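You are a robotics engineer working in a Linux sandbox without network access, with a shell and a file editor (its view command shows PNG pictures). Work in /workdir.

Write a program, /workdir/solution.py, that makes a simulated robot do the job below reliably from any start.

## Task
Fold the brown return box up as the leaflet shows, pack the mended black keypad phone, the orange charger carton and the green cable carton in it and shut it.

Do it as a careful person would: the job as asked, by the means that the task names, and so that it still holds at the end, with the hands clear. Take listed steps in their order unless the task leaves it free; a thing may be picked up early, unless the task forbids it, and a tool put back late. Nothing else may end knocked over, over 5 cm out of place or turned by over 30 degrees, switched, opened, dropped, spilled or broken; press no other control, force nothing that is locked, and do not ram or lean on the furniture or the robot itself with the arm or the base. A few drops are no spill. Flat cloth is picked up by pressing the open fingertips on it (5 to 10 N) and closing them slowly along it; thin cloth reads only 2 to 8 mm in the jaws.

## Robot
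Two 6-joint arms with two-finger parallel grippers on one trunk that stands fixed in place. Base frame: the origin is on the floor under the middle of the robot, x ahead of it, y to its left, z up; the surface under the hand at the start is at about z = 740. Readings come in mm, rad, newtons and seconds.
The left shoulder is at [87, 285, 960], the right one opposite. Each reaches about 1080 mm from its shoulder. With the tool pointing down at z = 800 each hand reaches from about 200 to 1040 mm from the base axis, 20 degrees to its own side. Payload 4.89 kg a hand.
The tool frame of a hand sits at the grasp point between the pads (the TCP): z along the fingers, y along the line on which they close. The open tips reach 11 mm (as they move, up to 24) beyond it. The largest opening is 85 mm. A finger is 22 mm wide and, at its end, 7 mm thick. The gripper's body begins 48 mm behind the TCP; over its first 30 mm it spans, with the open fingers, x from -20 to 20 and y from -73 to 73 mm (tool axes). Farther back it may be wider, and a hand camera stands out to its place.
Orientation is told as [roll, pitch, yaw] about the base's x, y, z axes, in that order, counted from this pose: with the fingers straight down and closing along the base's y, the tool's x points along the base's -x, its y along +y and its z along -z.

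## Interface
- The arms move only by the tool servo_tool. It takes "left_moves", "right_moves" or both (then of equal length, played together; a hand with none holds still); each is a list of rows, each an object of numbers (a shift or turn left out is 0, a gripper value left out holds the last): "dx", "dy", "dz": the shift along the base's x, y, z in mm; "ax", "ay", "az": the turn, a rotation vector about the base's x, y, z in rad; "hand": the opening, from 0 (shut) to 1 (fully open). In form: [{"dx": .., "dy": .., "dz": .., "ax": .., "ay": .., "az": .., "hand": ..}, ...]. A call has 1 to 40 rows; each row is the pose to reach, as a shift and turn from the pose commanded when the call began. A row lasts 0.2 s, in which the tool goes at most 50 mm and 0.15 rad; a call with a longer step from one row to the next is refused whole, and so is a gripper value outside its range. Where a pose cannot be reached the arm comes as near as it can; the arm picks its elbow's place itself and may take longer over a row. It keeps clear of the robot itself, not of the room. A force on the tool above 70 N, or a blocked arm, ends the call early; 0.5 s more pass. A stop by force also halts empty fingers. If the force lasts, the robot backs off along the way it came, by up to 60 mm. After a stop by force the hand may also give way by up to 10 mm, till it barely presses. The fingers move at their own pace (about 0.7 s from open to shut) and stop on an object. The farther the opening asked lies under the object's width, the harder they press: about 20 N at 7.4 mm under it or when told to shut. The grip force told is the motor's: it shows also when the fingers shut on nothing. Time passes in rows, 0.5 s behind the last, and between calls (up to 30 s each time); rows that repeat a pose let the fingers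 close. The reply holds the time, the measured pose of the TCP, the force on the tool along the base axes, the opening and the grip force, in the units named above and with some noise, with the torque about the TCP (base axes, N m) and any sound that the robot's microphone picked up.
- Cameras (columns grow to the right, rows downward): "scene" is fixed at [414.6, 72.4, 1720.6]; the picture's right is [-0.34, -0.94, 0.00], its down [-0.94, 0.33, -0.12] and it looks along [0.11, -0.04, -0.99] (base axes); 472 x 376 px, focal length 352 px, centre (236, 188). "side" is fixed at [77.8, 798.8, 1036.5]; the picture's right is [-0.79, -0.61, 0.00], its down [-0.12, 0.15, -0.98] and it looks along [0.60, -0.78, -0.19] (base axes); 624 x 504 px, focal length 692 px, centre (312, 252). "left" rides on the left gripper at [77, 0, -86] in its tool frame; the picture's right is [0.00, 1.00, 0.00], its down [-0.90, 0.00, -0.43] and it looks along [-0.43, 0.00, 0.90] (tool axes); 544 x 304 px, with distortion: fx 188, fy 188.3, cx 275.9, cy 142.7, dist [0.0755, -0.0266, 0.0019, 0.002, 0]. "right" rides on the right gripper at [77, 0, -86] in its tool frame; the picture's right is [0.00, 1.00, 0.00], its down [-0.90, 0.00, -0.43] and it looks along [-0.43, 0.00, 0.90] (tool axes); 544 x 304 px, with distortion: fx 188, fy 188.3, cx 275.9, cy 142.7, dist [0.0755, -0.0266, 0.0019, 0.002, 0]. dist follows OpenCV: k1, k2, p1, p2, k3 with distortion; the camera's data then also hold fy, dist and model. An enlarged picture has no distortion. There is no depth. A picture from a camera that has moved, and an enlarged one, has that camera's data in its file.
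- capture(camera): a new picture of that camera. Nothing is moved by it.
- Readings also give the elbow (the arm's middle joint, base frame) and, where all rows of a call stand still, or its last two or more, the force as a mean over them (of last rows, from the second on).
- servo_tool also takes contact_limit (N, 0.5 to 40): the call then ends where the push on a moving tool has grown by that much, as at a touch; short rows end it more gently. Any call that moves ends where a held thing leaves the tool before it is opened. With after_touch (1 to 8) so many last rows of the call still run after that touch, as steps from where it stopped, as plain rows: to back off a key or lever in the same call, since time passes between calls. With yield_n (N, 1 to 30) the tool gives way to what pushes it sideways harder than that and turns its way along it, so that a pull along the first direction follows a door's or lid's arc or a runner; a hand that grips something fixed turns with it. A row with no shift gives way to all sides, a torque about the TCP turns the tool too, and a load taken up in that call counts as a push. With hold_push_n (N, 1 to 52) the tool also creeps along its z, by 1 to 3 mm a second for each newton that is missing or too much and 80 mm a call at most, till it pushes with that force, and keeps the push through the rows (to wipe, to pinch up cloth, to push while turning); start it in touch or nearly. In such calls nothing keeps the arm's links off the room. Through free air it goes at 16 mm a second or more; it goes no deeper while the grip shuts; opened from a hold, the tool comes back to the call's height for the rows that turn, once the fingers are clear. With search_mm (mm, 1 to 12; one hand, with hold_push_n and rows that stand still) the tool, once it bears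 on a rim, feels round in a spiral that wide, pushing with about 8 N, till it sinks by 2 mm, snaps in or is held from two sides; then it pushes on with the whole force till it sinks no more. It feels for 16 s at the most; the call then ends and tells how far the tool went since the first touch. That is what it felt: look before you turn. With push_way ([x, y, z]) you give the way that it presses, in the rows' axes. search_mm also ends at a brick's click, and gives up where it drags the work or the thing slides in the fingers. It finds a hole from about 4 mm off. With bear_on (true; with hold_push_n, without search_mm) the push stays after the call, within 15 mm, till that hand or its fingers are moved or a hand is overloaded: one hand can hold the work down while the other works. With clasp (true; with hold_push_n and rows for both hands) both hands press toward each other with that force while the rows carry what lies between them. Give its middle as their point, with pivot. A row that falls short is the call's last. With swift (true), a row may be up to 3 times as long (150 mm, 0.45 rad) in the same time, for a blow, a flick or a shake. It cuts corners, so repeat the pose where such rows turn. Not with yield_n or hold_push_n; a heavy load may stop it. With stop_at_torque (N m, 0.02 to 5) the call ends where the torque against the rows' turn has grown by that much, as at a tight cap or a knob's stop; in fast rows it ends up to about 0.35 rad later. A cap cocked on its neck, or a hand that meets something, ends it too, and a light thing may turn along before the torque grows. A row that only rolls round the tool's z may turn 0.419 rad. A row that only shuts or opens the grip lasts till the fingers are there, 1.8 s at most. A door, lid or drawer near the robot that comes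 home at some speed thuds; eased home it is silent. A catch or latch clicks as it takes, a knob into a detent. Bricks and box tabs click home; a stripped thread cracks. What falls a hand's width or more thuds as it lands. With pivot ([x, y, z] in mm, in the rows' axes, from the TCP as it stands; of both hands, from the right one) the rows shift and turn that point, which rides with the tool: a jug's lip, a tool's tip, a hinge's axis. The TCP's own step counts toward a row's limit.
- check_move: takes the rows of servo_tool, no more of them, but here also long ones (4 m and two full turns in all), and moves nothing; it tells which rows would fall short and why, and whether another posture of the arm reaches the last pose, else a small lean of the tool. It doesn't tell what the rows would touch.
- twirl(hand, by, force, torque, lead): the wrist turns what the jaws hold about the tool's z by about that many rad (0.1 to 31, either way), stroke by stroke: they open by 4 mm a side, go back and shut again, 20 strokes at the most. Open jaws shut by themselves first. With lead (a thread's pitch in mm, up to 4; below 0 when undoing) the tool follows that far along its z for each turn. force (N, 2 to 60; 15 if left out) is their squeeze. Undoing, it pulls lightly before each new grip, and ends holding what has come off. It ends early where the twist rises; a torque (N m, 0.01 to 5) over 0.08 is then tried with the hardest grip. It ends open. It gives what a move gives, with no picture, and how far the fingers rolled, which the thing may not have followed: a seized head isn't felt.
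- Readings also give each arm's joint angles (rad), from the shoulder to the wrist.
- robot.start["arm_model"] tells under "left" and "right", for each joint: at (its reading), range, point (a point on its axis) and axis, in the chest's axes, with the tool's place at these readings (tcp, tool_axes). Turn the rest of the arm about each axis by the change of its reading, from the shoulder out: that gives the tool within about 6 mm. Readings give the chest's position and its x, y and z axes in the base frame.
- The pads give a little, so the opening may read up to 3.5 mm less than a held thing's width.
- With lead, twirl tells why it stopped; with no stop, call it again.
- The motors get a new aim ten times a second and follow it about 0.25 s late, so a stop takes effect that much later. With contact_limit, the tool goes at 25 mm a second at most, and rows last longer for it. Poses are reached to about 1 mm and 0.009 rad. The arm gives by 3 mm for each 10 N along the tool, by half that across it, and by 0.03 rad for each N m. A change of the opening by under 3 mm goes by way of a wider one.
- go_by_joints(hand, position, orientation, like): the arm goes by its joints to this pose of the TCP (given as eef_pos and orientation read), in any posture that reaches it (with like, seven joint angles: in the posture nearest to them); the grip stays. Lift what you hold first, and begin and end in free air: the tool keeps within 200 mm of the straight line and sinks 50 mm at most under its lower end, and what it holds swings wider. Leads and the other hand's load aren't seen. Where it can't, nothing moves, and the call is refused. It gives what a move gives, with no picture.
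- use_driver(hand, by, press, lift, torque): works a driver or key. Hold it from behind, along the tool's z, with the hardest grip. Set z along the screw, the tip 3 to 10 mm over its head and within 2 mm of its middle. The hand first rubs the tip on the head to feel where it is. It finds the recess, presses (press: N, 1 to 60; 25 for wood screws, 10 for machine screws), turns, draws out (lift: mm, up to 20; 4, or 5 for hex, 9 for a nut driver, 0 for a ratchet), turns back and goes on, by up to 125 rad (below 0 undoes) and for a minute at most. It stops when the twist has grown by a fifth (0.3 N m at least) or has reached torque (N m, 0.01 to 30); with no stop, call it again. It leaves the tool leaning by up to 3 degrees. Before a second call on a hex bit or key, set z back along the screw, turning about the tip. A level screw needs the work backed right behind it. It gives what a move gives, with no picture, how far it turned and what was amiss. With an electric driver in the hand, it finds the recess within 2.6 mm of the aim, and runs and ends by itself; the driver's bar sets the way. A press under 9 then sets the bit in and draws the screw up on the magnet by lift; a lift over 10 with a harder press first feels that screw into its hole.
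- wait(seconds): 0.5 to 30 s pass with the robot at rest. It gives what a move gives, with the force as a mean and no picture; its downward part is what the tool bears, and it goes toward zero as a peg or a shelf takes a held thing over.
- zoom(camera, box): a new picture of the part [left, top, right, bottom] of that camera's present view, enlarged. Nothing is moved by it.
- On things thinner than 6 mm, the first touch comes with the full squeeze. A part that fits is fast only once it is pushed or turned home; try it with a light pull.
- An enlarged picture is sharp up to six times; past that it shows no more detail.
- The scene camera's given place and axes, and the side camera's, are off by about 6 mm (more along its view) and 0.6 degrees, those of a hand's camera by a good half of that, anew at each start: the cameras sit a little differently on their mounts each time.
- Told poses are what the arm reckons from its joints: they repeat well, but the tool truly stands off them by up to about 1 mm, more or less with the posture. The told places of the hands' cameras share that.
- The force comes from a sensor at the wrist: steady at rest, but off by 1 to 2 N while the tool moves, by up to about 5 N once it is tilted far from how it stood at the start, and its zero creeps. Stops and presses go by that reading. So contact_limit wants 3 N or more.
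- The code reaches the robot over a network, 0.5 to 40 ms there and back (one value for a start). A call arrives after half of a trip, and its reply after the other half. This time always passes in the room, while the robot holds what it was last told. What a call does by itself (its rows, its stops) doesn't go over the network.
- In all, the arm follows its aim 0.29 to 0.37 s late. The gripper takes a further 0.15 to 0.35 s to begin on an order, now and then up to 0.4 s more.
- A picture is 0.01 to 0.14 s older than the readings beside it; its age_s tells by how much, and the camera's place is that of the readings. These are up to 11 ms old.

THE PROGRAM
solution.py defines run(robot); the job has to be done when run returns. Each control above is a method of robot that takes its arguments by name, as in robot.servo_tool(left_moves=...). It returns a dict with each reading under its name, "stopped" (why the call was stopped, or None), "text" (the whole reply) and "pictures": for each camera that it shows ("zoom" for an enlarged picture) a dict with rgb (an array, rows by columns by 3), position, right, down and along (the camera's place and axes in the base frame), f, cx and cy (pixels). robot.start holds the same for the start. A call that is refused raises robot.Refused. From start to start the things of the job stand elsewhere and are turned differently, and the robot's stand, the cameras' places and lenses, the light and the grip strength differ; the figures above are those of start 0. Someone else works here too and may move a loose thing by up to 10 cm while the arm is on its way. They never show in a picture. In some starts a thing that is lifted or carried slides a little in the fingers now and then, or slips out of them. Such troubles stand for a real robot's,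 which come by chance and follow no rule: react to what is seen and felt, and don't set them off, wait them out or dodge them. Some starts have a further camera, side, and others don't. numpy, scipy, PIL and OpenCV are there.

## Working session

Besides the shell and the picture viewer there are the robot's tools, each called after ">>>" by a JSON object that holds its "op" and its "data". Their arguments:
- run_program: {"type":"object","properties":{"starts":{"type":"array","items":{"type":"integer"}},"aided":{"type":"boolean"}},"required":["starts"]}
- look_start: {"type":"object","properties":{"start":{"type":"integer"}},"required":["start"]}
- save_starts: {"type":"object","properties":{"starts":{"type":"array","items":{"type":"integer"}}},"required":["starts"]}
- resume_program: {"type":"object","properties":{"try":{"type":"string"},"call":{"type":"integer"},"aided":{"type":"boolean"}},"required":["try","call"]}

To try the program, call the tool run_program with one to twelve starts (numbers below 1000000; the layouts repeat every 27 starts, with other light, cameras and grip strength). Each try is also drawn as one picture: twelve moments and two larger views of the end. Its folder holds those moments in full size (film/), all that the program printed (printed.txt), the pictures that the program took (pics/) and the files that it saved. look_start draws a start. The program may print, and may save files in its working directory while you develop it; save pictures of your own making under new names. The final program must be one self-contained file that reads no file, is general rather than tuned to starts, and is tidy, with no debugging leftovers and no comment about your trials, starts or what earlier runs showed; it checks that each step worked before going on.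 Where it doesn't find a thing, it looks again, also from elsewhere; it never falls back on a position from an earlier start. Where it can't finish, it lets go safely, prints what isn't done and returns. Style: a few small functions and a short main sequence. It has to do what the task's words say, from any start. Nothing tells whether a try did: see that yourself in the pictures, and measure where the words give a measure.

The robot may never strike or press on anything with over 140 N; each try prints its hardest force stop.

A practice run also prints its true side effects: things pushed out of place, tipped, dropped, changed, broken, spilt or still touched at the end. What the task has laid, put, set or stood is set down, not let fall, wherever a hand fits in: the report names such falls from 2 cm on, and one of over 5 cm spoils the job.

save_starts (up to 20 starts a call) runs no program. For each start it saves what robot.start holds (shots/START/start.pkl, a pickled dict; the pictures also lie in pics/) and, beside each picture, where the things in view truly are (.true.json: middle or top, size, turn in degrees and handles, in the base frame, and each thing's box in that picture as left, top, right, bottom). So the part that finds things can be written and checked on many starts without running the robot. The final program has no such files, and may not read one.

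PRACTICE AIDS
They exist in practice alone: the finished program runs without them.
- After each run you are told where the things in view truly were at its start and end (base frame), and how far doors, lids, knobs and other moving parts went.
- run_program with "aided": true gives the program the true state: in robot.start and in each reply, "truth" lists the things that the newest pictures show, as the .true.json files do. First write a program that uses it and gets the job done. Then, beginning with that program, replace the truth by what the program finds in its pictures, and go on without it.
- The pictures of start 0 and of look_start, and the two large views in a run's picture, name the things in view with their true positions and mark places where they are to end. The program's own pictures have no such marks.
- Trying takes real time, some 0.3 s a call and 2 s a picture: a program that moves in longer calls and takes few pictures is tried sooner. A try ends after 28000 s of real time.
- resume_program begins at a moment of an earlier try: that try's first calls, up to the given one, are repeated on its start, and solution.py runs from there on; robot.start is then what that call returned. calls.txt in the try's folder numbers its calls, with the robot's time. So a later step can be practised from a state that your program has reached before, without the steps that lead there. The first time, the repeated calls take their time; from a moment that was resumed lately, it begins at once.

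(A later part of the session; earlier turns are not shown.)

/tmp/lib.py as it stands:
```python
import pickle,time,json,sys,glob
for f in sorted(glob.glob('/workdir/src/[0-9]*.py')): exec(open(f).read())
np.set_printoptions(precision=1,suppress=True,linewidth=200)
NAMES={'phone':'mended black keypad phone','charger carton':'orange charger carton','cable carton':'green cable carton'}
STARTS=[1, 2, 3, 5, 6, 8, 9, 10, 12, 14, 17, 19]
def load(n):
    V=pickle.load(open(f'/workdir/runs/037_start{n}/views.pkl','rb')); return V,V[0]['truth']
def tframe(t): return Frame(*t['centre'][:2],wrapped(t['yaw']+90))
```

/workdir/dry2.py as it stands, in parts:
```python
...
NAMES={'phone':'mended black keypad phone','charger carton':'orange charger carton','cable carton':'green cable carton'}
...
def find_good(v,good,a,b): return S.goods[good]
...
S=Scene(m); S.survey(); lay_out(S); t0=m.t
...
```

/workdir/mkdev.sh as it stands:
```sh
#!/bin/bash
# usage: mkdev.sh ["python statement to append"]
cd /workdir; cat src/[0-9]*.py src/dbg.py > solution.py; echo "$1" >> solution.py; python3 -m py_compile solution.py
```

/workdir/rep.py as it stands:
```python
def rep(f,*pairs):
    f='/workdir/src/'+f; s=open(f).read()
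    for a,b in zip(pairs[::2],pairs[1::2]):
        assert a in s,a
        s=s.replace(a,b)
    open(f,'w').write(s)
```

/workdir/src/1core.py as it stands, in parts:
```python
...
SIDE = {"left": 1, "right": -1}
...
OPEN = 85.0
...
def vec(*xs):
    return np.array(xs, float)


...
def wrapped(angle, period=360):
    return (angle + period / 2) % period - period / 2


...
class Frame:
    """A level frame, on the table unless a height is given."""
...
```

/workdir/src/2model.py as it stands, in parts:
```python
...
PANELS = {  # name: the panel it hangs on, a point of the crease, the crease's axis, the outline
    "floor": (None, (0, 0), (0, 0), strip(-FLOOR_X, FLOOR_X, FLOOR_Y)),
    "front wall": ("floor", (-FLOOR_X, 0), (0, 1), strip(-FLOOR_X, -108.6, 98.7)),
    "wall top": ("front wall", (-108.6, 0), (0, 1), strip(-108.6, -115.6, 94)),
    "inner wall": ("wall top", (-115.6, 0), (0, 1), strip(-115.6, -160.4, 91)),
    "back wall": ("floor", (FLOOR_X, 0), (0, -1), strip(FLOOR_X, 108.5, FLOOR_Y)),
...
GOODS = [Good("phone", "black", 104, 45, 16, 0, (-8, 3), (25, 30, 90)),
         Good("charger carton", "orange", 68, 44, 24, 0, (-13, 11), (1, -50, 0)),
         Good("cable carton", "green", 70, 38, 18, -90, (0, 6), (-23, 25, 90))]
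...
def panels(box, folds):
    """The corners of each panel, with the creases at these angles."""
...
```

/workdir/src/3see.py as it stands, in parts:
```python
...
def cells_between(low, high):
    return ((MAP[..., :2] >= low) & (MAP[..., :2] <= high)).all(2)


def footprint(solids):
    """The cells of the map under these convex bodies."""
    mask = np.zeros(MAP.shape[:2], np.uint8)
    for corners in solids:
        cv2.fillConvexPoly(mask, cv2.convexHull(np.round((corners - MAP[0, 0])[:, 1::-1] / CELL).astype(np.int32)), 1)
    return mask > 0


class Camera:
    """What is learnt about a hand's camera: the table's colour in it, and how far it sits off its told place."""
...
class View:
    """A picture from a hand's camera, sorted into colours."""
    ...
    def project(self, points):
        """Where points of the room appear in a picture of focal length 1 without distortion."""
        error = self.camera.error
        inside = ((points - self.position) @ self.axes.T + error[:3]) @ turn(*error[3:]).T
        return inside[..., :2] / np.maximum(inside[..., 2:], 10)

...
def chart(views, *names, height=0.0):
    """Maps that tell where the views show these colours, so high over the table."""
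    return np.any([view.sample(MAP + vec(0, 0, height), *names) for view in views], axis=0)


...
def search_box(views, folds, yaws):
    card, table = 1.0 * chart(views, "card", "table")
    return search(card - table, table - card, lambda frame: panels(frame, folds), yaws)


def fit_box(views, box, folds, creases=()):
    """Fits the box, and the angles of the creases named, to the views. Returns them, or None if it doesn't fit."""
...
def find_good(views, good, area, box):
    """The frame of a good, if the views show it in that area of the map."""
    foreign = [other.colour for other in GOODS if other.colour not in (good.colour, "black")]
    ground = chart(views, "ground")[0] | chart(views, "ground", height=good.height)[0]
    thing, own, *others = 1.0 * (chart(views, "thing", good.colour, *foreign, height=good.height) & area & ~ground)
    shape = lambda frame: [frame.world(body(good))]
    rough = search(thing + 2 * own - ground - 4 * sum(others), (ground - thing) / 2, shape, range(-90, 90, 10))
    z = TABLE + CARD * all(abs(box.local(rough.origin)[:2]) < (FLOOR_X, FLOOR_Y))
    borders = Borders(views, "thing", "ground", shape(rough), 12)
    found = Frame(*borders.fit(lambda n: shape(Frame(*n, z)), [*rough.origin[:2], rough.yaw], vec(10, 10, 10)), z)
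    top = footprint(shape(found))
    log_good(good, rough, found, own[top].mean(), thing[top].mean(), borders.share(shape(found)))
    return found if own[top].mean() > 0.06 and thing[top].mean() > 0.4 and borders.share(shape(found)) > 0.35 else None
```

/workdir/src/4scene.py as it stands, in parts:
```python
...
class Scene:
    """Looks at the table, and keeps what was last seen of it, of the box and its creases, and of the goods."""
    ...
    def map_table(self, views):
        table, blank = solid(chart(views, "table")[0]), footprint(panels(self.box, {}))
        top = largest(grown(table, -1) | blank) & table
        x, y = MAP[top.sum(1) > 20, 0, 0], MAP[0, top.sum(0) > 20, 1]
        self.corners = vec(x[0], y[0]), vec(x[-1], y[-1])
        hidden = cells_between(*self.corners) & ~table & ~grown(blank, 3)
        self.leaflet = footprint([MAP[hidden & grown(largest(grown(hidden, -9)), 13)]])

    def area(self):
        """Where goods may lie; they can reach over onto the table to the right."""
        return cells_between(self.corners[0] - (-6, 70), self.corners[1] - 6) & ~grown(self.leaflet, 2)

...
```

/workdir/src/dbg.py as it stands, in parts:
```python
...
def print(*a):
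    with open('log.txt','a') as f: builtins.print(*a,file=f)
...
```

```bash
cd /workdir; cat > /tmp/g6.py <<'E'
exec(open('/tmp/lib.py').read())
C=pickle.load(open('/tmp/cal.pkl','rb'))
def log_good(good,rough,found,own,thing,share):
    t=T[NAMES[good.name]]; print(f' | {good.name[:5]}',found.origin[:2]-t['centre'][:2],f"{wrapped(found.yaw-t['yaw']-90,180):.0f} o{own:.2f} t{thing:.2f} s{share:.2f}",end='')
for n in STARTS:
    V,T=load(n); S=Scene.__new__(Scene); cams={h:Camera() for h in SIDE}; S.box=box=Frame(*C[n]['box'])
    for h in SIDE: cams[h].error=C[n]['err'][h]
    views=[View(v['pic'],cams[v['hand']],OPEN) for v in V]
    S.map_table(views[:4]); print(n,end='')
    for i,good in enumerate(GOODS):
        c=vec(*T[NAMES[good.name]]['centre'][:2]); find_good([views[8+i]],good,S.area()&cells_between(c-170,c+170),box)
    print('\n  ',end='')
    for good in GOODS: find_good(views[:2],good,S.area(),box)
    print()
E
python3 /tmp/g6.py; ./mkdev.sh
```

```text
1 | phone [ 0.2 -0.7] -1 o0.42 t0.95 s0.79 | charg [-3.  -0.5] 2 o0.27 t0.92 s0.56 | cable [-1.2 -0.8] 1 o0.27 t0.97 s0.78
   | phone [-1.2 -2.4] -2 o0.35 t0.79 s0.70 | charg [-3.  -0.5] 3 o0.32 t0.98 s0.80 | cable [-0.9 -0.7] -2 o0.26 t0.91 s0.77
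2 | phone [0.9 1.7] 1 o0.40 t0.88 s0.78 | charg [-0.1  2.7] -0 o0.26 t0.97 s0.58 | cable [0.9 1. ] 0 o0.29 t0.94 s0.86
   | phone [-0.5  1. ] -1 o0.29 t0.69 s0.72 | charg [ 2.8 -0.1] 2 o0.26 t1.00 s0.67 | cable [-0.2  0.2] 3 o0.30 t0.96 s0.73
3 | phone [ 0.1 -0.5] 0 o0.49 t0.86 s0.79 | charg [-1.3 -1.7] -1 o0.21 t0.84 s0.71 | cable [-0.5 -1. ] -1 o0.26 t0.90 s0.92
   | phone [-1.   0.6] 2 o0.35 t0.60 s0.69 | charg [-1.  -1.5] -0 o0.22 t0.98 s0.73 | cable [1.3 0.5] -4 o0.25 t0.84 s0.85
5 | phone [-1.4 -1.9] -1 o0.62 t0.95 s0.77 | charg [-1.8 -0.5] -1 o0.24 t0.90 s0.59 | cable [0.1 1.3] -1 o0.29 t0.96 s0.81
   | phone [ 0.4 -1.1] 0 o0.33 t0.89 s0.77 | charg [ 1.6 -1.2] 4 o0.29 t0.99 s0.57 | cable [ 1.7 -0.2] -2 o0.28 t0.84 s0.85
6 | phone [ 0.4 -2.1] -0 o0.41 t0.88 s0.80 | charg [-1.9 -1.4] 0 o0.24 t0.87 s0.62 | cable [-0.3 -1.2] 1 o0.25 t0.92 s0.89
   | phone [ 0.6 -1.1] 2 o0.32 t0.77 s0.72 | charg [-5.2 -2.5] -11 o0.24 t0.84 s0.60 | cable [-2.3 -0.7] 2 o0.31 t0.68 s0.66
8 | phone [0.7 0.3] -0 o0.56 t0.86 s0.74 | charg [-0.8  2.4] 0 o0.24 t0.98 s0.61 | cable [0.5 0.3] 1 o0.27 t0.95 s0.80
   | phone [0.3 1.2] -1 o0.31 t0.69 s0.85 | charg [-2.3  0.9] -5 o0.12 t0.99 s0.51 | cable [0.8 0.7] -0 o0.19 t0.87 s0.71
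9 | phone [1.9 1.3] 1 o0.47 t0.86 s0.64 | charg [-2.1  3.8] 1 o0.25 t0.96 s0.42 | cable [0.5 1. ] -0 o0.25 t0.94 s0.81
   | phone [ 0.1 -0.8] 2 o0.40 t0.84 s0.59 | charg [2.6 1.6] 4 o0.32 t0.99 s0.65 | cable [ 0.4 -1.7] -2 o0.19 t0.91 s0.86
10 | phone [ 0.5 -1.3] 1 o0.58 t0.89 s0.79 | charg [0.  1.3] -0 o0.23 t0.86 s0.64 | cable [0.2 0.4] 1 o0.27 t0.95 s0.88
   | phone [-0.3 -2. ] -2 o0.44 t0.72 s0.65 | charg [ 1.9 -2.8] -1 o0.15 t0.80 s0.72 | cable [-0.9  0.2] -0 o0.31 t0.93 s0.67
12 | phone [1.2 0.1] 0 o0.43 t0.88 s0.83 | charg [-0.7  0.8] -0 o0.24 t0.94 s0.58 | cable [-0.3  1. ] -1 o0.27 t0.92 s0.84
   | phone [-0.4  0.5] -1 o0.34 t0.67 s0.78 | charg [0.7 1.2] 1 o0.13 t0.99 s0.71 | cable [1.1 0.6] 1 o0.26 t0.84 s0.67
14 | phone [ 0.4 -2.2] 0 o0.56 t0.92 s0.81 | charg [ 1.  -1.6] 1 o0.29 t0.96 s0.60 | cable [ 1.3 -0.7] -0 o0.29 t0.94 s0.89
   | phone [ 0.5 -2.9] 1 o0.43 t0.84 s0.73 | charg [ 1.9 -1.6] -4 o0.18 t0.85 s0.74 | cable [ 0.2 -1. ] -0 o0.29 t0.90 s0.86
17 | phone [0.2 0.2] -0 o0.55 t0.83 s0.73 | charg [-1.  -0.6] -2 o0.22 t0.87 s0.57 | cable [-0.1 -0.7] -0 o0.25 t0.92 s0.88
   | phone [132.5 -95.4] 66 o0.45 t0.93 s0.61 | charg [-2.  -0.5] -7 o0.07 t0.79 s0.61 | cable [0.4 1.3] -2 o0.23 t0.78 s0.89
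19 | phone [1.2 0.3] 0 o0.60 t0.88 s0.70 | charg [-0.5 -0.5] 1 o0.23 t0.94 s0.49 | cable [0.6 0.2] 1 o0.27 t0.97 s0.85
   | phone [0.9 0.4] 0 o0.41 t0.73 s0.67 | charg [ 3.4 -1.1] -3 o0.25 t0.69 s0.68 | cable [ 0.7 -0.9] 0 o0.31 t0.95 s0.66
```

```bash
cd /workdir; python3 - <<'E'
from rep import rep
rep('3see.py','(ground - thing) / 2, shape','ground - thing, shape')
E
python3 /tmp/g6.py | awk '{print}' | grep -E '\[ *-?[0-9]{2,}' ; ./mkdev.sh
```

```text
(no output)
```

>>> {"op": "run_program", "data": {"starts": [24,19], "aided": true}}

```text
start 24: the program ran to its end; ended at 514 s after 319 calls; force stops 0; side effects: none; picture: runs/038_start24/film.png
truly, at the start (base frame, mm): brown return box middle [524.0, 34.0, 741.0], turned -95.0 degrees; mended black keypad phone middle [507.0, -213.0, 748.0], turned -139.0 degrees; brown return box inside top [525.0, 34.0, 743.0], turned -95.0 degrees; orange charger carton middle [645.0, -195.0, 752.0], turned 56.0 degrees; green cable carton middle [777.0, -201.0, 749.0], turned -100.0 degrees; brown return box left side middle [535.0, 153.0, 741.0], turned to 0.0 degrees (shut 90.0, open 0.0); brown return box left back ear middle [619.0, 145.0, 741.0], turned to 0.0 degrees (shut 90.0, open 0.0); brown return box back wall middle [609.0, 26.0, 741.0], turned to -0.0 degrees (shut 90.0, open 0.0); brown return box left front ear middle [448.0, 161.0, 741.0], turned to -0.0 degrees (shut 90.0, open 0.0); yellow polishing cloth middle [503.0, -472.0, 760.0], its own corners [[578.0, -421.0, 741.0], [560.0, -513.0, 743.0], [438.0, -547.0, 741.0], [525.0, -409.0, 750.0]], 24% lying open; brown return box front wall middle [439.0, 41.0, 741.0], turned to -0.0 degrees (shut 90.0, open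 0.0); brown return box left lid wing middle [701.0, 127.0, 741.0], turned to 0.0 degrees (shut 90.0, open 0.0); brown return box wall top middle [412.0, 44.0, 741.0], turned to -0.0 degrees (shut 90.0, open 0.0); brown return box lid middle [688.0, 19.0, 741.0], turned to -0.0 degrees (shut 90.0, open 0.0); brown return box inner wall middle [386.0, 46.0, 741.0], turned to -0.0 degrees (shut 90.0, open 0.0); green bench cloth middle [724.0, -476.0, 765.0], its own corners [[644.0, -461.0, 755.0], [642.0, -536.0, 745.0], [688.0, -518.0, 767.0], [749.0, -366.0, 741.0]], 22% lying open
truly, at the end (base frame, mm): brown return box middle [504.0, 81.0, 741.0], turned -88.0 degrees; mended black keypad phone middle [527.0, 112.0, 751.0], turned 3.0 degrees; brown return box inside top [506.0, 81.0, 743.0], turned -88.0 degrees; orange charger carton middle [509.0, 31.0, 755.0], turned 92.0 degrees; green cable carton middle [777.0, -201.0, 749.0], turned -100.0 degrees; brown return box right side middle [509.0, -14.0, 765.0], turned to 91.4 degrees (shut 90.0, open 0.0); brown return box left side middle [500.0, 177.0, 765.0], turned to 91.0 degrees (shut 90.0, open 0.0); brown return box left back ear middle [562.0, 154.0, 764.0], turned to 84.6 degrees (shut 90.0, open 0.0); brown return box right back ear middle [568.0, 15.0, 764.0], turned to 84.9 degrees (shut 90.0, open 0.0); brown return box left lid wing middle [662.0, 180.0, 782.0], turned to 92.5 degrees (shut 90.0, open 0.0); brown return box right front ear middle [449.0, 12.0, 764.0], turned to 89.6 degrees (shut 90.0, open 0.0); brown return box right lid wing middle [670.0, -3.0, 782.0], turned to 91.3 degrees (shut 90.0, open 0.0); brown return box left front ear middle [443.0, 146.0, 765.0], turned to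 89.6 degrees (shut 90.0, open 0.0); brown return box wall top middle [446.0, 79.0, 789.0], turned to 87.0 degrees (shut 90.0, open 0.0); brown return box inner wall middle [450.0, 79.0, 766.0], turned to 92.1 degrees (shut 90.0, open 0.0); brown return box front wall middle [443.0, 79.0, 765.0], turned to 89.4 degrees (shut 90.0, open 0.0)
truly, parts that move: brown return box left side turns from 90 (shut) to 0 (open) degrees: 0 at the start, 0 to 159.1 on the way, 91 at the end; brown return box left back ear turns from 90 (shut) to 0 (open) degrees: 0 at the start, -72.8 to 169.4 on the way, 84.6 at the end; brown return box back wall turns from 90 (shut) to 0 (open) degrees: -0 at the start, -0.1 to 86.8 on the way, 12.5 at the end; brown return box left front ear turns from 90 (shut) to 0 (open) degrees: -0 at the start, -72.9 to 165.8 on the way, 89.6 at the end; brown return box front wall turns from 90 (shut) to 0 (open) degrees: -0 at the start, -0 to 90.6 on the way, 89.4 at the end; brown return box left lid wing turns from 90 (shut) to 0 (open) degrees: 0 at the start, 0 to 161.9 on the way, 92.5 at the end; brown return box wall top turns from 90 (shut) to 0 (open) degrees: -0 at the start, -0 to 98.3 on the way, 87 at the end; brown return box lid turns from 90 (shut) to 0 (open) degrees: -0 at the start, -0.1 to 13.6 on the way, 0.8 at the end

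start 19: the program ran to its end; ended at 168 s after 106 calls; force stops 0; side effects: none; picture: runs/038_start19/film.png
truly, at the start (base frame, mm): brown return box middle [334.0, 181.0, 741.0], turned -86.0 degrees; mended black keypad phone middle [463.0, -78.0, 748.0], turned -87.0 degrees; brown return box inside top [336.0, 181.0, 743.0], turned -86.0 degrees; orange charger carton middle [356.0, -49.0, 752.0], turned -34.0 degrees; green cable carton middle [575.0, -94.0, 749.0], turned 37.0 degrees; green bench cloth middle [524.0, -326.0, 765.0], its own corners [[444.0, -311.0, 755.0], [441.0, -386.0, 745.0], [488.0, -369.0, 767.0], [549.0, -216.0, 741.0]], 22% lying open; box folding leaflet middle [799.0, 136.0, 873.0], turned -90.0 degrees; brown return box lid flap middle [574.0, 200.0, 741.0], turned to 0.0 degrees (shut 90.0, open 0.0); brown return box left lid wing middle [493.0, 303.0, 741.0], turned to 0.0 degrees (shut 90.0, open 0.0); brown return box lid middle [499.0, 194.0, 741.0], turned to -0.0 degrees (shut 90.0, open 0.0); small white spray middle [468.0, -505.0, 798.0], turned -90.0 degrees; brown return box left back ear middle [409.0, 307.0, 741.0], turned to 0.0 degrees (shut 90.0, open 0.0); brown return box back wall middle [419.0, 188.0, 741.0], turned to -0.0 degrees (shut 90.0, open 0.0); brown return box right lid wing middle [510.0, 85.0, 741.0], turned to 0.0 degrees (shut 90.0, open 0.0); caddy leaflet middle [782.0, -630.0, 873.0], turned -90.0 degrees; yellow polishing cloth middle [303.0, -322.0, 760.0], its own corners [[377.0, -271.0, 741.0], [360.0, -364.0, 743.0], [238.0, -398.0, 741.0], [324.0, -259.0, 750.0]], 24% lying open
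truly, at the end (base frame, mm): brown return box middle [410.0, 233.0, 741.0], turned -90.0 degrees; mended black keypad phone middle [463.0, -78.0, 748.0], turned -87.0 degrees; brown return box inside top [411.0, 233.0, 743.0], turned -90.0 degrees; orange charger carton middle [356.0, -49.0, 752.0], turned -34.0 degrees; green cable carton middle [575.0, -94.0, 749.0], turned 37.0 degrees; brown return box left side middle [409.0, 333.0, 765.0], turned to 82.5 degrees (shut 90.0, open 0.0); brown return box right side middle [411.0, 137.0, 765.0], turned to 89.7 degrees (shut 90.0, open 0.0); brown return box left back ear middle [465.0, 307.0, 768.0], turned to 95.6 degrees (shut 90.0, open 0.0); brown return box right back ear middle [490.0, 121.0, 765.0], turned to -37.1 degrees (shut 90.0, open 0.0); brown return box right front ear middle [329.0, 119.0, 765.0], turned to -37.1 degrees (shut 90.0, open 0.0); brown return box left front ear middle [328.0, 350.0, 762.0], turned to -38.5 degrees (shut 90.0, open 0.0); brown return box back wall middle [495.0, 234.0, 742.0], turned to 0.0 degrees (shut 90.0, open 0.0); brown return box front wall middle [324.0, 233.0, 742.0], turned to 0.0 degrees (shut 90.0, open 0.0); brown return box wall top middle [298.0, 233.0, 742.0], turned to -0.0 degrees (shut 90.0, open 0.0); brown return box left lid wing middle [577.0, 344.0, 742.0], turned to -0.0 degrees (shut 90.0, open 0.0); brown return box right lid wing middle [579.0, 126.0, 742.0], turned to 0.1 degrees (shut 90.0, open 0.0)
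truly, parts that move: brown return box lid flap turns from 90 (shut) to 0 (open) degrees: 0 at the start, 0 to 0 on the way, 0 at the end; brown return box left lid wing turns from 90 (shut) to 0 (open) degrees: 0 at the start, 0 to 0 on the way, -0 at the end; brown return box lid turns from 90 (shut) to 0 (open) degrees: -0 at the start, -0.1 to 0.1 on the way, -0 at the end; brown return box left back ear turns from 90 (shut) to 0 (open) degrees: 0 at the start, -74.1 to 171.9 on the way, 95.6 at the end; brown return box back wall turns from 90 (shut) to 0 (open) degrees: -0 at the start, -0 to 0.2 on the way, 0 at the end; brown return box right lid wing turns from 90 (shut) to 0 (open) degrees: 0 at the start, 0 to 0.2 on the way, 0.1 at the end; brown return box left side turns from 90 (shut) to 0 (open) degrees: 0 at the start, 0 to 159.5 on the way, 82.5 at the end; brown return box right back ear turns from 90 (shut) to 0 (open) degrees: 0 at the start, -71.5 to 0.1 on the way, -37.1 at the end
```

```bash
cd /workdir; cut -c1-190 runs/038_start24/log.txt
```

```text
   fit 0.99 [519.  30.] -4.0 err [-4.7 -4.3] 1.0 tilt 0 
   fit 0.99 [522.9  33.4] -5.2 err [-1.  -0.7] -0.2 tilt 0 
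   phone [ 506.2 -212.8] -49 own 0.32 thing 0.67 share 0.87 err [-0.8  0.2] -0
   charger carton [ 642.4 -195.8] -31 own 0.12 thing 0.74 share 0.70 err [-2.6 -0.8] 3
   cable carton [ 775.6 -201.5] -10 own 0.28 thing 0.90 share 0.90 err [-1.4 -0.5] 0
#24 t28 squeezed: l e=[0.2 1.4 0.6] F=[-0.9  5.   2.1] g=0.0/33N r e=[ 0.2 -1.5  0.4] F=[ 0.1 -5.9  3. ] g=0.0/32N | [ 1.1 -0.3] 0 0 
#25 t30 carried: l e=[0.5 1.5 0.1] F=[ 0.1  4.6 -0.5] g=0.0/33N r e=[-0.1 -1.3 -0.5] F=[-0.2 -5.2  0.4] g=0.0/33N | [1. 0.] 0 0 
   fit 0.98 [570.2  87.8] 0.1 err [-0.8 -0.2] 0.1 tilt 0 
== 0 fold the right side  call 31 t 37 real 65
#33 t41 hold: l e=[ 0.5  0.1 11.8] F=[-8.2  1.2 29.5] g=0.0/31N | [0.8 0.2] -0 0 
#37 t46 edge low=-0.1 reach=-3.2 push=6.8: r e=[ 0.2 -2.7  0.7] F=[ 0.6 -7.1 -0.2] g=0.0/31N | [0.8 0.2] -0 0 
#38 t49 lifted: r e=[ 0.5 -3.1  2.5] F=[-1.3 -8.3  6.8] g=0.0/31N | [0.8 0.2] -0 0 RS=52
#41 t54 over 155: r e=[-0.4 -3.   5.4] F=[ -1.9 -10.9  11.6] g=0.0/31N | [1.8 1.2] -0 0 RS=145 RFE=-22 RBE=-22
#42 t55 over 165: r e=[-0.3 -2.9  8.1] F=[ -4.6 -11.   18. ] g=0.0/31N | [1.8 1.2] -0 0 RS=152 RFE=-43 RBE=-43
   fit 0.98 [571.2  88. ] 0.1 err [-0.8 -1. ] 0.1 tilt 0 RS=90(90) RBE=-36(-37) RFE=-36(-37)
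== 1 fold the left side  call 49 t 65 real 128
#51 t70 hold: r e=[ 0.2  0.2 12. ] F=[-6.4 -0.8 27.5] g=0.0/31N | [0.8 1. ] -0 0 RS=90 RFE=-37 RBE=-37
#55 t74 edge low=-0.5 reach=-3.2 push=10.2: l e=[-0.7  3.7  0.7] F=[-1.4 10.   1.5] g=0.0/31N | [0.8 1. ] -0 0 RS=90 RFE=-37 RBE=-37
#56 t78 lifted: l e=[-0.   2.1  2.8] F=[-1.7  9.3  5. ] g=0.0/31N | [0.8 0. ] -0 0 LS=55 RS=90 RFE=-37 RBE=-37
#59 t83 over 155: l e=[-0.4  2.5  5.4] F=[-2.5  9.3 12.5] g=0.0/31N | [1.8 0. ] -0 0 LS=146 RS=90 LFE=-24 RFE=-37 LBE=-24 RBE=-37
#60 t84 over 165: l e=[-0.5  2.5  7.6] F=[-4.1 10.2 15.7] g=0.0/31N | [1.8 0. ] -0 0 LS=153 RS=90 LFE=-48 RFE=-37 LBE=-48 RBE=-37
   fit 0.98 [571.9  87.6] -0.0 err [-0.1 -0.4] -0.0 tilt 0 LS=90(90) LBE=-39(-38) LFE=-39(-38)
== 2 fold the left ears  call 67 t 94 real 190
#69 t99 hold: r e=[ 0.4 -0.4 12. ] F=[-6.5 -0.7 27.1] g=0.0/31N | [1.1 0.4] 0 0 LS=90 RS=90 LFE=-38 RFE=-37 LBE=-38 RBE=-37
#72 t107 ear swept: l e=[-0.7 -0.6  0.8] F=[ 0.5 -0.4  0.4] g=0.0/30N | [1.1 1.4] 0 0 LS=82 RS=90 LFE=-38 RFE=-37 LBE=169 RBE=-37
#75 t116 ear swept: l e=[ 0.4 -0.3  0.1] F=[-0.7 -0.5 -0.4] g=0.0/30N | [5.1 0.4] -2 0 LS=79 RS=90 LFE=166 RFE=-37 LBE=86 RBE=-37
#78 t121 nudged: l e=[0.3 2.3 0.2] F=[-1.5  9.4 -0.6] g=0.0/30N | [5.1 0.4] -2 0 LS=92 RS=90 LFE=84 RFE=-37 LBE=86 RBE=-37
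   fit 0.98 [575.2  87. ] -1.8 err [-0.8 -1. ] 0.2 tilt 0 LS=93(91) LBE=90(86) LFE=84(84)
== 3 fold the right ears  call 84 t 128 real 267
#86 t134 hold: l e=[-0.  -0.  11.8] F=[-8.4  0.7 28.4] g=0.0/31N | [0.8 1. ] -0 0 LS=91 RS=90 LFE=84 RFE=-37 LBE=86 RBE=-37
#89 t142 ear swept: r e=[-0.1 -0.2  0.5] F=[ 0.8  2.  -0.3] g=0.0/29N | [-0.2 -0.1] -1 0 LS=91 RS=82 LFE=84 RFE=-37 LBE=86 RBE=172
#92 t150 ear swept: r e=[ 0.2 -0.4 -0.5] F=[-0.1  1.3 -0.3] g=0.0/29N | [4.8 2.1] 2 0 LS=91 RS=78 LFE=84 RFE=171 LBE=86 RBE=87
#95 t156 nudged: r e=[ 0.2 -0.7 -0.5] F=[-0.5 -2.1  0.9] g=0.0/29N | [4.8 2.1] 2 0 LS=91 RS=92 LFE=84 RFE=86 LBE=86 RBE=87
   fit 0.98 [578.4  88.1] -0.4 err [-0.6 -0.9] -0.4 tilt 0 RS=93(91) RBE=90(87) RFE=87(86)
== 4 fold the front wall  call 101 t 163 real 344
#103 t169 hold: l e=[ 0.4 -0.4 13.8] F=[-10.    1.9  36.6] g=0.0/31N | [0.6 0.9] 0 0 LS=91 RS=91 LFE=84 RFE=86 LBE=86 RBE=87
#107 t174 edge low=-0.2 reach=-2.4 push=3.8: r e=[-1.2 -0.7  0.6] F=[-3.2  0.1  1.5] g=0.0/31N | [0.6 0.9] 0 0 LS=91 RS=91 LFE=84 RFE=86 LBE=86 RBE=87
#108 t176 curled: r e=[-2.3 -0.6  1.2] F=[-5.7 -0.   3.7] g=0.0/31N | [3.6 0.9] 0 0 LS=91 RS=91 LFE=84 RFE=86 LBE=86 RBE=87 WT=42 IW=20
#110 t183 front up: r e=[ 0.3 -0.1  2.5] F=[-0.5  1.4  4.3] g=0.0/33N l e=[ 2.9 -0.3 14.1] F=[-2.7  0.8 36. ] g=0.0/31N | [3.6 0.9] 0 0 LS=87 RS=89 LFE=89 RFE=89 LBE=86 RBE=87 FW=80 WT=60 IW
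#111 t186 front down: r e=[ 1.3 -0.7  3.3] F=[1.5 0.7 5.9] g=0.0/33N l e=[ 2.9 -0.3 14.1] F=[-2.3  0.8 35.9] g=0.0/31N | [3.6 0.9] 0 0 LS=90 RS=90 LFE=92 RFE=90 LBE=86 RBE=87 FW=91 WT=98 IW=
#113 t189 in -56: r e=[ 6.6 -0.8  2.4] F=[18.4  2.9  0.8] g=0.0/31N | [-2.4 -0.1] -3 0 LS=90 RS=90 LFE=90 RFE=90 LBE=86 RBE=87 FW=88 WT=84 IW=81
#114 t190 in -60: r e=[ 6.9 -0.6  3.1] F=[20.4  1.9  0.8] g=0.0/31N | [-2.4 -0.1] -3 0 LS=90 RS=90 LFE=90 RFE=90 LBE=86 RBE=87 FW=89 WT=76 IW=94
#115 t191 in -64: r e=[ 8.1 -0.4  3.1] F=[21.7  3.5 -0.5] g=0.0/31N | [-2.4 -0.1] -3 0 LS=90 RS=90 LFE=90 RFE=90 LBE=86 RBE=87 FW=89 WT=71 IW=103
#116 t192 in -68: r e=[ 9.1 -0.2  3. ] F=[25.4  3.  -1. ] g=0.0/31N | [-3.4 -0.1] -3 0 LS=90 RS=90 LFE=90 RFE=90 LBE=86 RBE=87 FW=90 WT=70 IW=109
#117 t192 in -72: r e=[9.6 0.3 2.9] F=[28.2  6.6 -0.8] g=0.0/31N | [-5.4 -0.1] -5 0 LS=90 RS=90 LFE=90 RFE=90 LBE=86 RBE=87 FW=90 WT=70 IW=110
#118 t193 in -76: r e=[11.   0.7  2.8] F=[33.9  9.2 -1.4] g=0.0/30N | [-6.4 -1.1] -6 0 LS=90 RS=90 LFE=90 RFE=90 LBE=86 RBE=87 FW=90 WT=71 IW=109
   SOUND heard: click, click
#119 t196 eased: r e=[-0.7 -0.9  0.9] F=[-0.2  1.4  0.5] g=0.0/33N l e=[-1.8 -2.2 13.9] F=[-14.6  -3.7  39. ] g=0.0/30N | [-3.4 -0.1] -6 0 LS=90 RS=90 LFE=90 RFE=90 LBE=86 RBE=87 FW=90 WT=81
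#121 t200 top: r e=[ 0.5 -1.4 10.9] F=[-1.9 -3.3 23.9] g=0.0/33N l e=[-1.  -1.8 14.1] F=[-12.   -2.7  37.3] g=0.0/31N | [-2.4 -0.1] -6 0 LS=90 RS=90 LFE=90 RFE=90 LBE=86 RBE=87 FW=90 WT=88 I
   fit 0.97 [576.2  88.9] -6.0 err [-0.8 -0.2] 0.0 tilt 0 FW=90(89) WT=90(88) IW=90(91)
== 5 set the tray straight  call 126 t 205 real 445
#130 t212 pinched: r e=[ 0.7 -0.2 -0.4] F=[-0.   1.4  0.6] g=9.5/41N | [0.8 0.2] -0 0 LS=90 RS=90 LFE=90 RFE=90 LBE=86 RBE=87 FW=90 WT=88 IW=93
   fit 0.96 [504.8  87.8] 0.0 err [-1.2 -0.2] 0.0 tilt 0 
== 6 lift the lid's flap  call 137 t 219 real 468
#139 t225 hold: r e=[ 1.  -0.5 11.3] F=[-4.3  0.9 21.7] g=0.0/31N | [1.2 0.2] -0 0 LS=90 RS=90 LBE=86 RBE=87 IW=92
#143 t230 edge low=0.7 reach=-4.0 push=10.4: l e=[3.3 1.  2.4] F=[10.8  2.6 -0.3] g=0.0/31N | [ 0.2 -1.8] 1 0 LS=90 RS=90 LBE=86 RBE=87 IW=92 FL=3
#144 t233 lifted: l e=[ 0.  -0.5  0.5] F=[0.  0.2 0. ] g=0.0/34N | [ 0.2 -2.8] 1 0 LS=90 RS=90 LBE=86 RBE=87 IW=92 FL=4
   fit 0.96 [503.2  84.6] 1.2 err [-1.9 -0.3] 0.2 tilt 0 FL=9(4)
#152 t246 hold: r e=[ 0.5  0.1 11.3] F=[-5.8  0.4 22.1] g=0.0/31N | [1.9 0.3] -0 0 LS=90 RS=90 LBE=86 RBE=87 IW=92 FL=4
#156 t250 edge low=-0.2 reach=-4.0 push=9.7: l e=[3.4 0.8 2.2] F=[ 9.7  2.3 -0.1] g=0.0/31N | [ 0.8 -1.7] 1 0 LS=90 RS=90 LBE=86 RBE=87 IW=92 FL=6
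#157 t253 lifted: l e=[2.5 0.9 2.4] F=[7.3 3.2 2. ] g=0.0/30N | [-0.2 -1.6] 1 0 LS=90 RS=90 LBE=86 RBE=87 IW=92 FL=55
   fit 0.96 [502.1  82.1] 2.1 err [-0.8  0.2] 0.1 tilt 0 FL=24(24)
== 7 fold the back wall  call 163 t 260 real 556
#165 t266 hold: r e=[ 0.5 -0.4 11.2] F=[-5.9 -2.1 26.6] g=0.0/33N | [1.9 0.8] -0 0 LS=90 RS=90 LFE=90 RFE=90 LBE=86 RBE=87 FW=89 WT=87 IW=92 FL=24
#167 t272 back up: r e=[ 0.7 -0.2 11.2] F=[-4.9 -1.5 26. ] g=0.0/33N l e=[-0.5 -0.9  0.4] F=[ 1.1 -0.6 -0.1] g=0.0/31N | [1.9 0.8] -0 0 RS=90 LFE=90 RFE=90 RBE=89 FW=89 WT=87 IW=92 BW=87 LID
#168 t274 back released: r e=[ 0.8 -0.2 11.2] F=[-4.1 -1.3 26. ] g=0.0/33N l e=[-0.4 -0.3  0.1] F=[ 0.2 -0.2 -0.6] g=0.0/31N | [1.9 0.8] -0 0 LS=90 RS=90 LFE=90 RFE=90 LBE=86 RBE=87 FW=89 WT
#170 t281 laid back: r e=[ 0.9 -0.1 11.2] F=[-2.3  0.4 26. ] g=0.0/32N l e=[-0.5 -0.7  6.2] F=[-4.7 -0.2 11.4] g=0.0/31N | [1.9 0.8] -0 0 RS=90 LFE=90 RFE=90 RBE=87 FW=89 WT=87 IW=92 FL=25
   fit 0.96 [502.4  82.9] 2.3 err [-1.6 -0.1] 0.3 tilt 0 BW=6(10) LID=6(0) FL=18(25)
== 8 fold the left wing  call 175 t 287 real 614
#177 t291 hold: r e=[ 0.2 -0.7 11.2] F=[-7.  -0.9 22.8] g=0.0/31N | [2.6 0. ] -0 10 LS=90 RS=90 RFE=90 LBE=86 RBE=87 IW=92 BW=10 FL=25
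#181 t296 edge low=-0.6 reach=-2.8 push=8.7: l e=[-0.3  2.9  0.7] F=[0.4 8.4 0.4] g=0.0/31N | [2.6 0. ] -0 10 LS=90 RS=90 RFE=90 LBE=86 RBE=87 IW=92 BW=10 FL=25
#182 t299 lifted: l e=[0. 2. 3.] F=[-2.9  8.6  3. ] g=0.0/31N | [2.6 0. ] -0 10 LS=90 RS=90 RFE=90 LBE=86 RBE=87 IW=92 BW=10 FL=25 LW=54
#185 t305 over 153: l e=[ 0.2 -0.2  1.6] F=[-0.3  1.3  1.9] g=0.0/30N | [2.6 0. ] -0 10 LS=90 RS=90 RFE=90 LBE=86 RBE=87 IW=92 BW=10 FL=25 LW=151
#186 t305 over 163: l e=[-0.  -0.6  0.7] F=[0.5 0.4 3.5] g=0.0/30N | [2.6 0. ] -0 10 LS=90 RS=90 RFE=90 LBE=86 RBE=87 IW=92 BW=10 FL=25 LW=162
   fit 0.95 [502.7  82.2] 2.4 err [-1.3 -0.8] 0.4 tilt 0 BW=9(11) LW=99(92)
== 9 fold the right wing  call 193 t 316 real 674
#195 t322 hold: l e=[ 0.6 -0.1 11. ] F=[-7.2  1.5 22.2] g=0.0/31N | [3.3 0.7] -0 11 LS=90 RS=90 LFE=90 LBE=86 RBE=87 IW=92 BW=11 FL=25 LW=92
#199 t326 edge low=-0.5 reach=-2.8 push=7.2: r e=[-0.  -3.   0.5] F=[ 1.6 -6.6  2.1] g=0.0/31N | [3.3 0.7] -0 11 LS=90 RS=90 LFE=90 LBE=86 RBE=87 IW=92 BW=11 FL=25 LW=92
#200 t329 lifted: r e=[-0.1 -3.1  2.6] F=[-1.3 -6.5  5.4] g=0.0/31N | [3.3 0.7] -0 12 LS=90 RS=90 LFE=90 LBE=86 RBE=87 IW=92 BW=11 FL=25 LW=92 RW=53
#203 t335 over 153: r e=[-0.1 -0.5  1.4] F=[ 1.4 -0.1  3.1] g=0.0/31N | [3.3 0.7] -0 11 LS=90 RS=90 LFE=90 LBE=86 RBE=87 IW=92 BW=11 FL=25 LW=92 RW=150
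#204 t336 over 163: r e=[-0.2 -0.4  2.4] F=[1.5 0.8 3.3] g=0.0/31N | [3.3 0.7] -0 11 LS=90 RS=90 LFE=90 LBE=86 RBE=87 IW=92 BW=11 FL=25 LW=92 RW=159
   fit 0.40 [452.8  80. ] 3.2 err [-52.3  -0.1] 1.2 tilt 0 BW=6(12) RW=60(91)
   fit 0.62 [553.3  85. ] 2.1 err [48.4  0.3] 0.1 tilt 0 BW=9(12) RW=72(91)
== 10 fold the lid's flap  call 215 t 351 real 754
#217 t357 hold: r e=[ 1.1 -0.3 11.5] F=[-4.1  1.7 22.6] g=0.0/30N | [-47.4  -0.3] -0 13 LS=90 RS=90 LBE=86 RBE=87 IW=92 BW=12 FL=8 LW=92 RW=91
#220 t361 over 110: l e=[ 0.2 -0.1  0.9] F=[-0.  -0.6 -0.2] g=0.0/26N | [-46.4  -0.3] -0 13 LS=90 RS=90 LBE=86 RBE=87 IW=92 BW=12 FL=8 LW=92 RW=91
#221 t362 over 120: l e=[ 0.  -0.1  0.8] F=[-0.2 -0.5  0. ] g=0.0/27N | [-46.4  -0.3] -0 13 LS=90 RS=90 LBE=86 RBE=87 IW=92 BW=12 FL=8 LW=92 RW=91
   fit 0.45 [448.8  80.9] 2.7 err [-56.3   0.5] 0.7 tilt 0 BW=6(12) FL=60(17)
   fit 0.65 [551.8  84.8] 2.1 err [46.8  0.2] 0.1 tilt 0 BW=9(12) FL=60(17)
== 11 pack the phone  call 231 t 375 real 799
   phone [ 507.  -213.2] -49 own 0.58 thing 0.89 share 0.84 err [ 0.  -0.2] -0
#237 t385 gripped: r e=[ 0.6 -0.8  0.6] F=[0.2 1.3 0.4] g=45.1/41N | [-226.1  191.5] 51 0 LS=90 RS=90 RFE=90 LBE=86 RBE=87 FW=89 WT=87 IW=92 LW=92 RW=91
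#240 t392 set down: r e=[0. 0. 0.] F=[ 0.7 -0.4  0.2] g=45.1/40N | [-30.2  71.8] -90 0 LS=91 RS=90 LFE=90 LBE=85 RBE=87 FW=89 WT=87 IW=92 BW=12 LW=92
#243 t401 set down: r e=[0. 0. 0.] F=[0.1 1.4 0.3] g=45.1/40N | [-226.1  191.5] 51 0 LS=91 RS=90 RFE=90 LBE=85 RBE=87 FW=89 WT=87 IW=92 LW=92 RW=91
trouble: the phone found no room
   fit 0.53 [476.9  81.2] 3.0 err [-28.2  -0.3] 1.0 tilt 0 
   fit 0.91 [503.7  82.7] 2.2 err [-1.3 -0.3] 0.2 tilt 0 
   phone [ 506.3 -213.6] -50 own 0.57 thing 0.88 share 0.83 err [-0.7 -0.6] -1
#259 t424 gripped: r e=[-0.   0.2 -0.4] F=[0.1 0.9 0.5] g=45.6/34N | [-228.1  189.6] 52 0 LS=91 RS=90 RFE=90 LBE=85 RBE=87 FW=89 WT=87 IW=92 LW=92 RW=91
#262 t433 set down: r e=[0. 0. 0.] F=[ 0.2 -0.7  1.1] g=45.6/34N | [-29.7  23.7] -90 0 LS=91 RS=90 LFE=90 RFE=90 LBE=85 RBE=87 FW=89 WT=87 IW=92 BW=12
   fit 0.88 [504.4  82.9] 2.4 err [-0.6 -0.1] 0.4 tilt 0 
   in box phone 0.70
== 12 pack the charger carton  call 268 t 439 real 902
   charger carton [ 643.2 -194.5] -33 own 0.21 thing 0.86 share 0.59 err [-1.8  0.5] 1
#274 t450 gripped: r e=[-0.1  1.2  0.6] F=[ 0.1  0.9 -0.1] g=44.5/40N | [-268.   155.7] 35 0 LS=91 RS=90 RFE=90 LBE=85 RBE=87 BW=12 FL=17 LW=92 RW=91
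#277 t457 set down: r e=[0. 0. 0.] F=[0.9 1.  1.1] g=44.0/40N | [-0.4 50.1] -0 0 LS=91 RS=90 LFE=90 RFE=90 LBE=85 RBE=87 FW=89 WT=87 IW=92 BW=12 RW=91
   fit 0.65 [559.5  83.4] 1.2 err [54.5 -0.7] -0.8 tilt 0 
   in box charger carton 0.00
   charger carton [498.9  31.3] 1 own 0.23 thing 0.83 share 0.45 err [-10.1  -2.7] -1
#289 t474 gripped: r e=[0.1 0.2 0.4] F=[0.6 0.8 1.1] g=44.5/33N | [ 6.9 51.6] 1 0 LS=91 RS=90 LFE=90 RFE=90 LBE=85 RBE=87 FW=89 WT=87 IW=92 BW=12 RW=91
#292 t478 set down: r e=[0. 0. 0.] F=[0.4 0.9 0.1] g=44.5/34N | [-55.5  50.7] 1 0 LS=91 RS=91 RFE=90 LBE=85 RBE=85 FW=89 WT=87 IW=92 BW=12 RW=91
#295 t484 set down: r e=[0. 0. 0.] F=[0.4 0.7 1.1] g=44.5/34N | [ 6.9 51.6] 1 0 LS=91 RS=91 LFE=90 RFE=90 LBE=85 RBE=85 FW=89 WT=87 IW=92 BW=12 RW=91
trouble: the charger carton found no room
   fit 0.59 [492.4  80.7] 2.7 err [-11.6   0.2] 0.7 tilt 0 
   fit 0.61 [560.6  83.4] 2.0 err [56.6  0.4] 0.0 tilt 0 
   charger carton [502.6  26.4] -8 own 0.22 thing 0.76 share 0.40 err [-6.4 -4.6] -10
trouble: the fingers have no room at the charger carton
   fit 0.53 [474.5  79.9] 2.9 err [-29.5   0.4] 0.9 tilt 0 
   fit 0.61 [560.3  83.6] 2.1 err [56.4  0.6] 0.1 tilt 0 
not done: I couldn't pack the charger carton
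end: calls 319 t 513.9 real 1037
```

```bash
cd /workdir; cut -c1-190 runs/038_start19/log.txt | tail -42
```

```text
   fit 0.98 [336. 183.] 4.0 err [2.1 1.9] 0.0 tilt 0 
   fit 0.98 [334.7 181.4] 4.5 err [0.8 0.4] 0.5 tilt 0 
   phone [463.5 -77.3] 3 own 0.44 thing 0.73 share 0.73 err [0.5 0.7] -0
   charger carton [357.4 -48.4] 56 own 0.33 thing 0.95 share 0.71 err [1.4 0.6] -0
   cable carton [574.9 -94.9] -51 own 0.29 thing 0.88 share 0.69 err [-0.1 -0.9] 2
#24 t27 squeezed: l e=[-0.3  1.4  0.1] F=[ 0.4  4.6 -0.2] g=0.0/22N r e=[ 0.2 -1.2  0.2] F=[-0.2 -5.2  1.1] g=0.0/22N | [-0.8 -0.4] 0 0 
#25 t30 carried: l e=[-0.2  1.3 -0.7] F=[-0.3  5.6  0.4] g=0.0/22N r e=[-0.1 -1.2 -0.4] F=[-0.1 -5.6 -0.6] g=0.0/22N | [-1.  0.] 0 0 
   fit 0.98 [409.  232.6] 0.2 err [-0.   0.6] 0.2 tilt 0 
== 0 fold the right side  call 31 t 36 real 65
#33 t41 hold: l e=[-0.5 -0.3 11.6] F=[-7.9 -2.6 39.4] g=0.0/18N | [ 0.  -0.6] -0 0 
#37 t45 edge low=-0.5 reach=-3.2 push=9.9: r e=[-0.6 -3.1  0.5] F=[-1.4 -9.4  0.4] g=0.0/18N | [ 0.  -0.6] -0 0 
#38 t48 lifted: r e=[-0.  -3.2  1.9] F=[-0.  -7.6  4.6] g=0.0/18N | [0.  0.4] -0 0 RS=51
#41 t54 over 155: r e=[-0.1 -2.5  5.6] F=[-1.4 -9.7 11.8] g=0.0/18N | [0.  0.4] -0 0 RS=145 RFE=-22 RBE=-22
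#42 t55 over 165: r e=[ 0.1 -2.2  8.1] F=[ -2.4 -11.   17.3] g=0.0/18N | [0.  0.4] -0 0 RS=152 RFE=-45 RBE=-45
   fit 0.98 [409.9 233.2] 0.2 err [0.9 0.2] 0.2 tilt 0 RS=90(90) RBE=-36(-37) RFE=-36(-37)
== 1 fold the left side  call 49 t 66 real 127
#51 t71 hold: r e=[ 0.7  0.5 11.6] F=[-3.8 -4.1 26.6] g=0.0/18N | [ 0.1 -0.2] -0 0 RS=90 RFE=-37 RBE=-37
#55 t76 edge low=-0.6 reach=-3.2 push=10.6: l e=[-0.5  2.9  0.5] F=[-0.5 10.3  1.8] g=0.0/18N | [ 0.1 -0.2] -0 0 RS=90 RFE=-37 RBE=-37
#56 t79 lifted: l e=[0.  0.9 0.7] F=[-0.3  3.2 -0.2] g=0.0/18N | [ 0.1 -0.2] -0 0 LS=55 RS=90 RFE=-37 RBE=-37
#59 t84 over 155: l e=[-0.3  1.7  5.3] F=[-2.2  9.4 15.3] g=0.0/18N | [ 0.1 -0.2] -0 0 LS=147 RS=90 LFE=-26 RFE=-37 LBE=-26 RBE=-37
#60 t85 over 165: l e=[-0.2  1.1  6.8] F=[-3.9  6.3 17.4] g=0.0/18N | [ 0.1 -0.2] -0 0 LS=155 RS=90 LFE=-54 RFE=-37 LBE=-54 RBE=-37
   fit 0.97 [410.1 233.2] 0.2 err [0.1 0.2] 0.2 tilt 0 LS=90(90) LBE=-39(-39) LFE=-39(-39)
== 2 fold the left ears  call 67 t 95 real 187
#69 t100 hold: r e=[ 0.7  0.5 11.7] F=[-3.1 -0.6 25.9] g=0.0/18N | [-0.1 -0.2] -0 0 LS=90 RS=90 LFE=-39 RFE=-37 LBE=-39 RBE=-37
#72 t108 ear swept: l e=[-0.6 -1.2  0.2] F=[ 0.4 -1.2 -0.5] g=0.0/23N | [-1.1 -0.2] -0 0 LS=82 RS=90 LFE=-39 RFE=-37 LBE=170 RBE=-37
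   SOUND left hand out of reach, approached as far as the arm can: row 4 (row 4: the arm would meet the robot's body; short by 9.0 mm and 0.0 rad)
trouble: a pose is out of reach
   fit 0.97 [409.4 233. ] 0.6 err [0.4 0. ] 0.6 tilt 0 LS=87(83) LBE=87(86) LFE=-42(-39)
#82 t124 hold: r e=[ 0.5  0.4 11.6] F=[-4.6 -4.4 26.2] g=0.0/18N | [-0.4 -0. ] -1 0 LS=83 RS=90 LFE=-39 RFE=-37 LBE=86 RBE=-37
#85 t132 ear swept: l e=[ 0.1 -0.6  0. ] F=[ 0.5 -1.4  0.1] g=0.0/24N | [ 0.6 -0. ] -1 0 LS=82 RS=90 LFE=-39 RFE=-37 LBE=171 RBE=-37
   SOUND left hand out of reach, approached as far as the arm can: row 4 (row 4: the arm would meet the robot's body; short by 16.0 mm and 0.0 rad)
trouble: a pose is out of reach
   fit 0.96 [410.  233.5] 0.5 err [0.  0.5] 0.5 tilt 0 LS=87(82) LBE=90(90) LFE=-42(-39)
#95 t148 hold: r e=[ 1.1  0.4 11.6] F=[-2.  -2.9 25.4] g=0.0/19N | [-0.   0.5] -1 0 LS=82 RS=90 LFE=-39 RFE=-37 LBE=90 RBE=-37
#98 t157 ear swept: l e=[ 0.2  0.1 -0.4] F=[ 0.4 -0.7 -0.5] g=0.0/22N | [-0.   0.5] -1 0 LS=82 RS=90 LFE=-39 RFE=-37 LBE=172 RBE=-37
   SOUND left hand out of reach, approached as far as the arm can: row 4 (row 4: the arm would meet the robot's body; short by 14.0 mm and 0.0 rad)
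trouble: a pose is out of reach
   fit 0.98 [410.  233.9] 0.5 err [0.  0.9] 0.5 tilt 0 LS=87(82) LBE=96(96) LFE=-39(-38)
not done: I couldn't fold the left ears
end: calls 106 t 167.8 real 340
```

```bash
cd /workdir; cat >> /tmp/lib.py <<'E'
def loadv(run):
    out=[]; F=open(f'/workdir/runs/{run}/views.pkl','rb')
    while True:
        try: out.append(pickle.load(F))
        except EOFError: return out
def mkview(d):
    c=Camera(); c.error=d['error']; c.tint=d['tint']; return View(d['pic'],c,d['gap'])
def truefolds(T):
    return {k:T[{'flap':'lid flap','left wing':'left lid wing','right wing':'right lid wing'}.get(k,k)]['now'] for k in PANELS if k!='floor' and 'tab' not in k}
def draw(view,d,solids,im=None,col=(255,0,0)):
    im=d['pic']['rgb'].copy() if im is None else im
    for c in solids:
        r=view.project(c).clip(-1.6,1.6); p=cv2.projectPoints(np.c_[r,np.ones(len(r))],np.zeros(3),np.zeros(3),view.lens,view.distortion)[0]
        cv2.polylines(im,[cv2.convexHull(np.round(p).astype(np.int32))],True,col,1)
    return im
E
cat > /tmp/f1.py <<'E'
exec(open('/tmp/lib.py').read())
V=loadv('038_start24'); ims=[]
def log_fit(box,folds,creases,share): print('   fit',box.origin[:2],round(box.yaw,1),round(share,2))
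for i,d in enumerate(V):
    if d['call'] in (209,273-5,283) or (205<d['call']<212 and d['hand']=='left' and V[i+1]['hand']=='right') or (278<d['call']<284 and d['hand']=='left'):
        if d['hand']!='left': continue
        ds=V[i:i+2]; views=[mkview(x) for x in ds]; box=tframe(d['truth']['brown return box']); folds=truefolds(d['truth'])
        rough=search_box(views,folds,box.yaw+np.arange(-45,46,3)); print(d['call'],box.origin,rough.origin,rough.yaw)
        fit_box(views,box,folds)
        card,table=chart(views,'card','table'); m=np.dstack([card*255,footprint(panels(box,folds))*120,table*255]).astype(np.uint8)[::-1,::-1]
        ims.append(np.hstack([draw(v,x,panels(box,folds)) for v,x in zip(views,ds)]+[np.pad(m,((0,4),(0,0),(0,0)))]))
cv2.imwrite('/workdir/pics/m.png',np.vstack(ims)[...,::-1])
E
python3 /tmp/f1.py
```

```text
211 [505.  83. 740.] [456.  81. 740.] 2.0
   fit [503.8  83. ] 2.2 0.96
268 [505.  83. 740.] [492.  81. 740.] 2.0
   fit [504.4  82.9] 2.3 0.97
283 [505.  83. 740.] [492.  81. 740.] 2.0
   fit [504.2  82.6] 2.4 0.97
```

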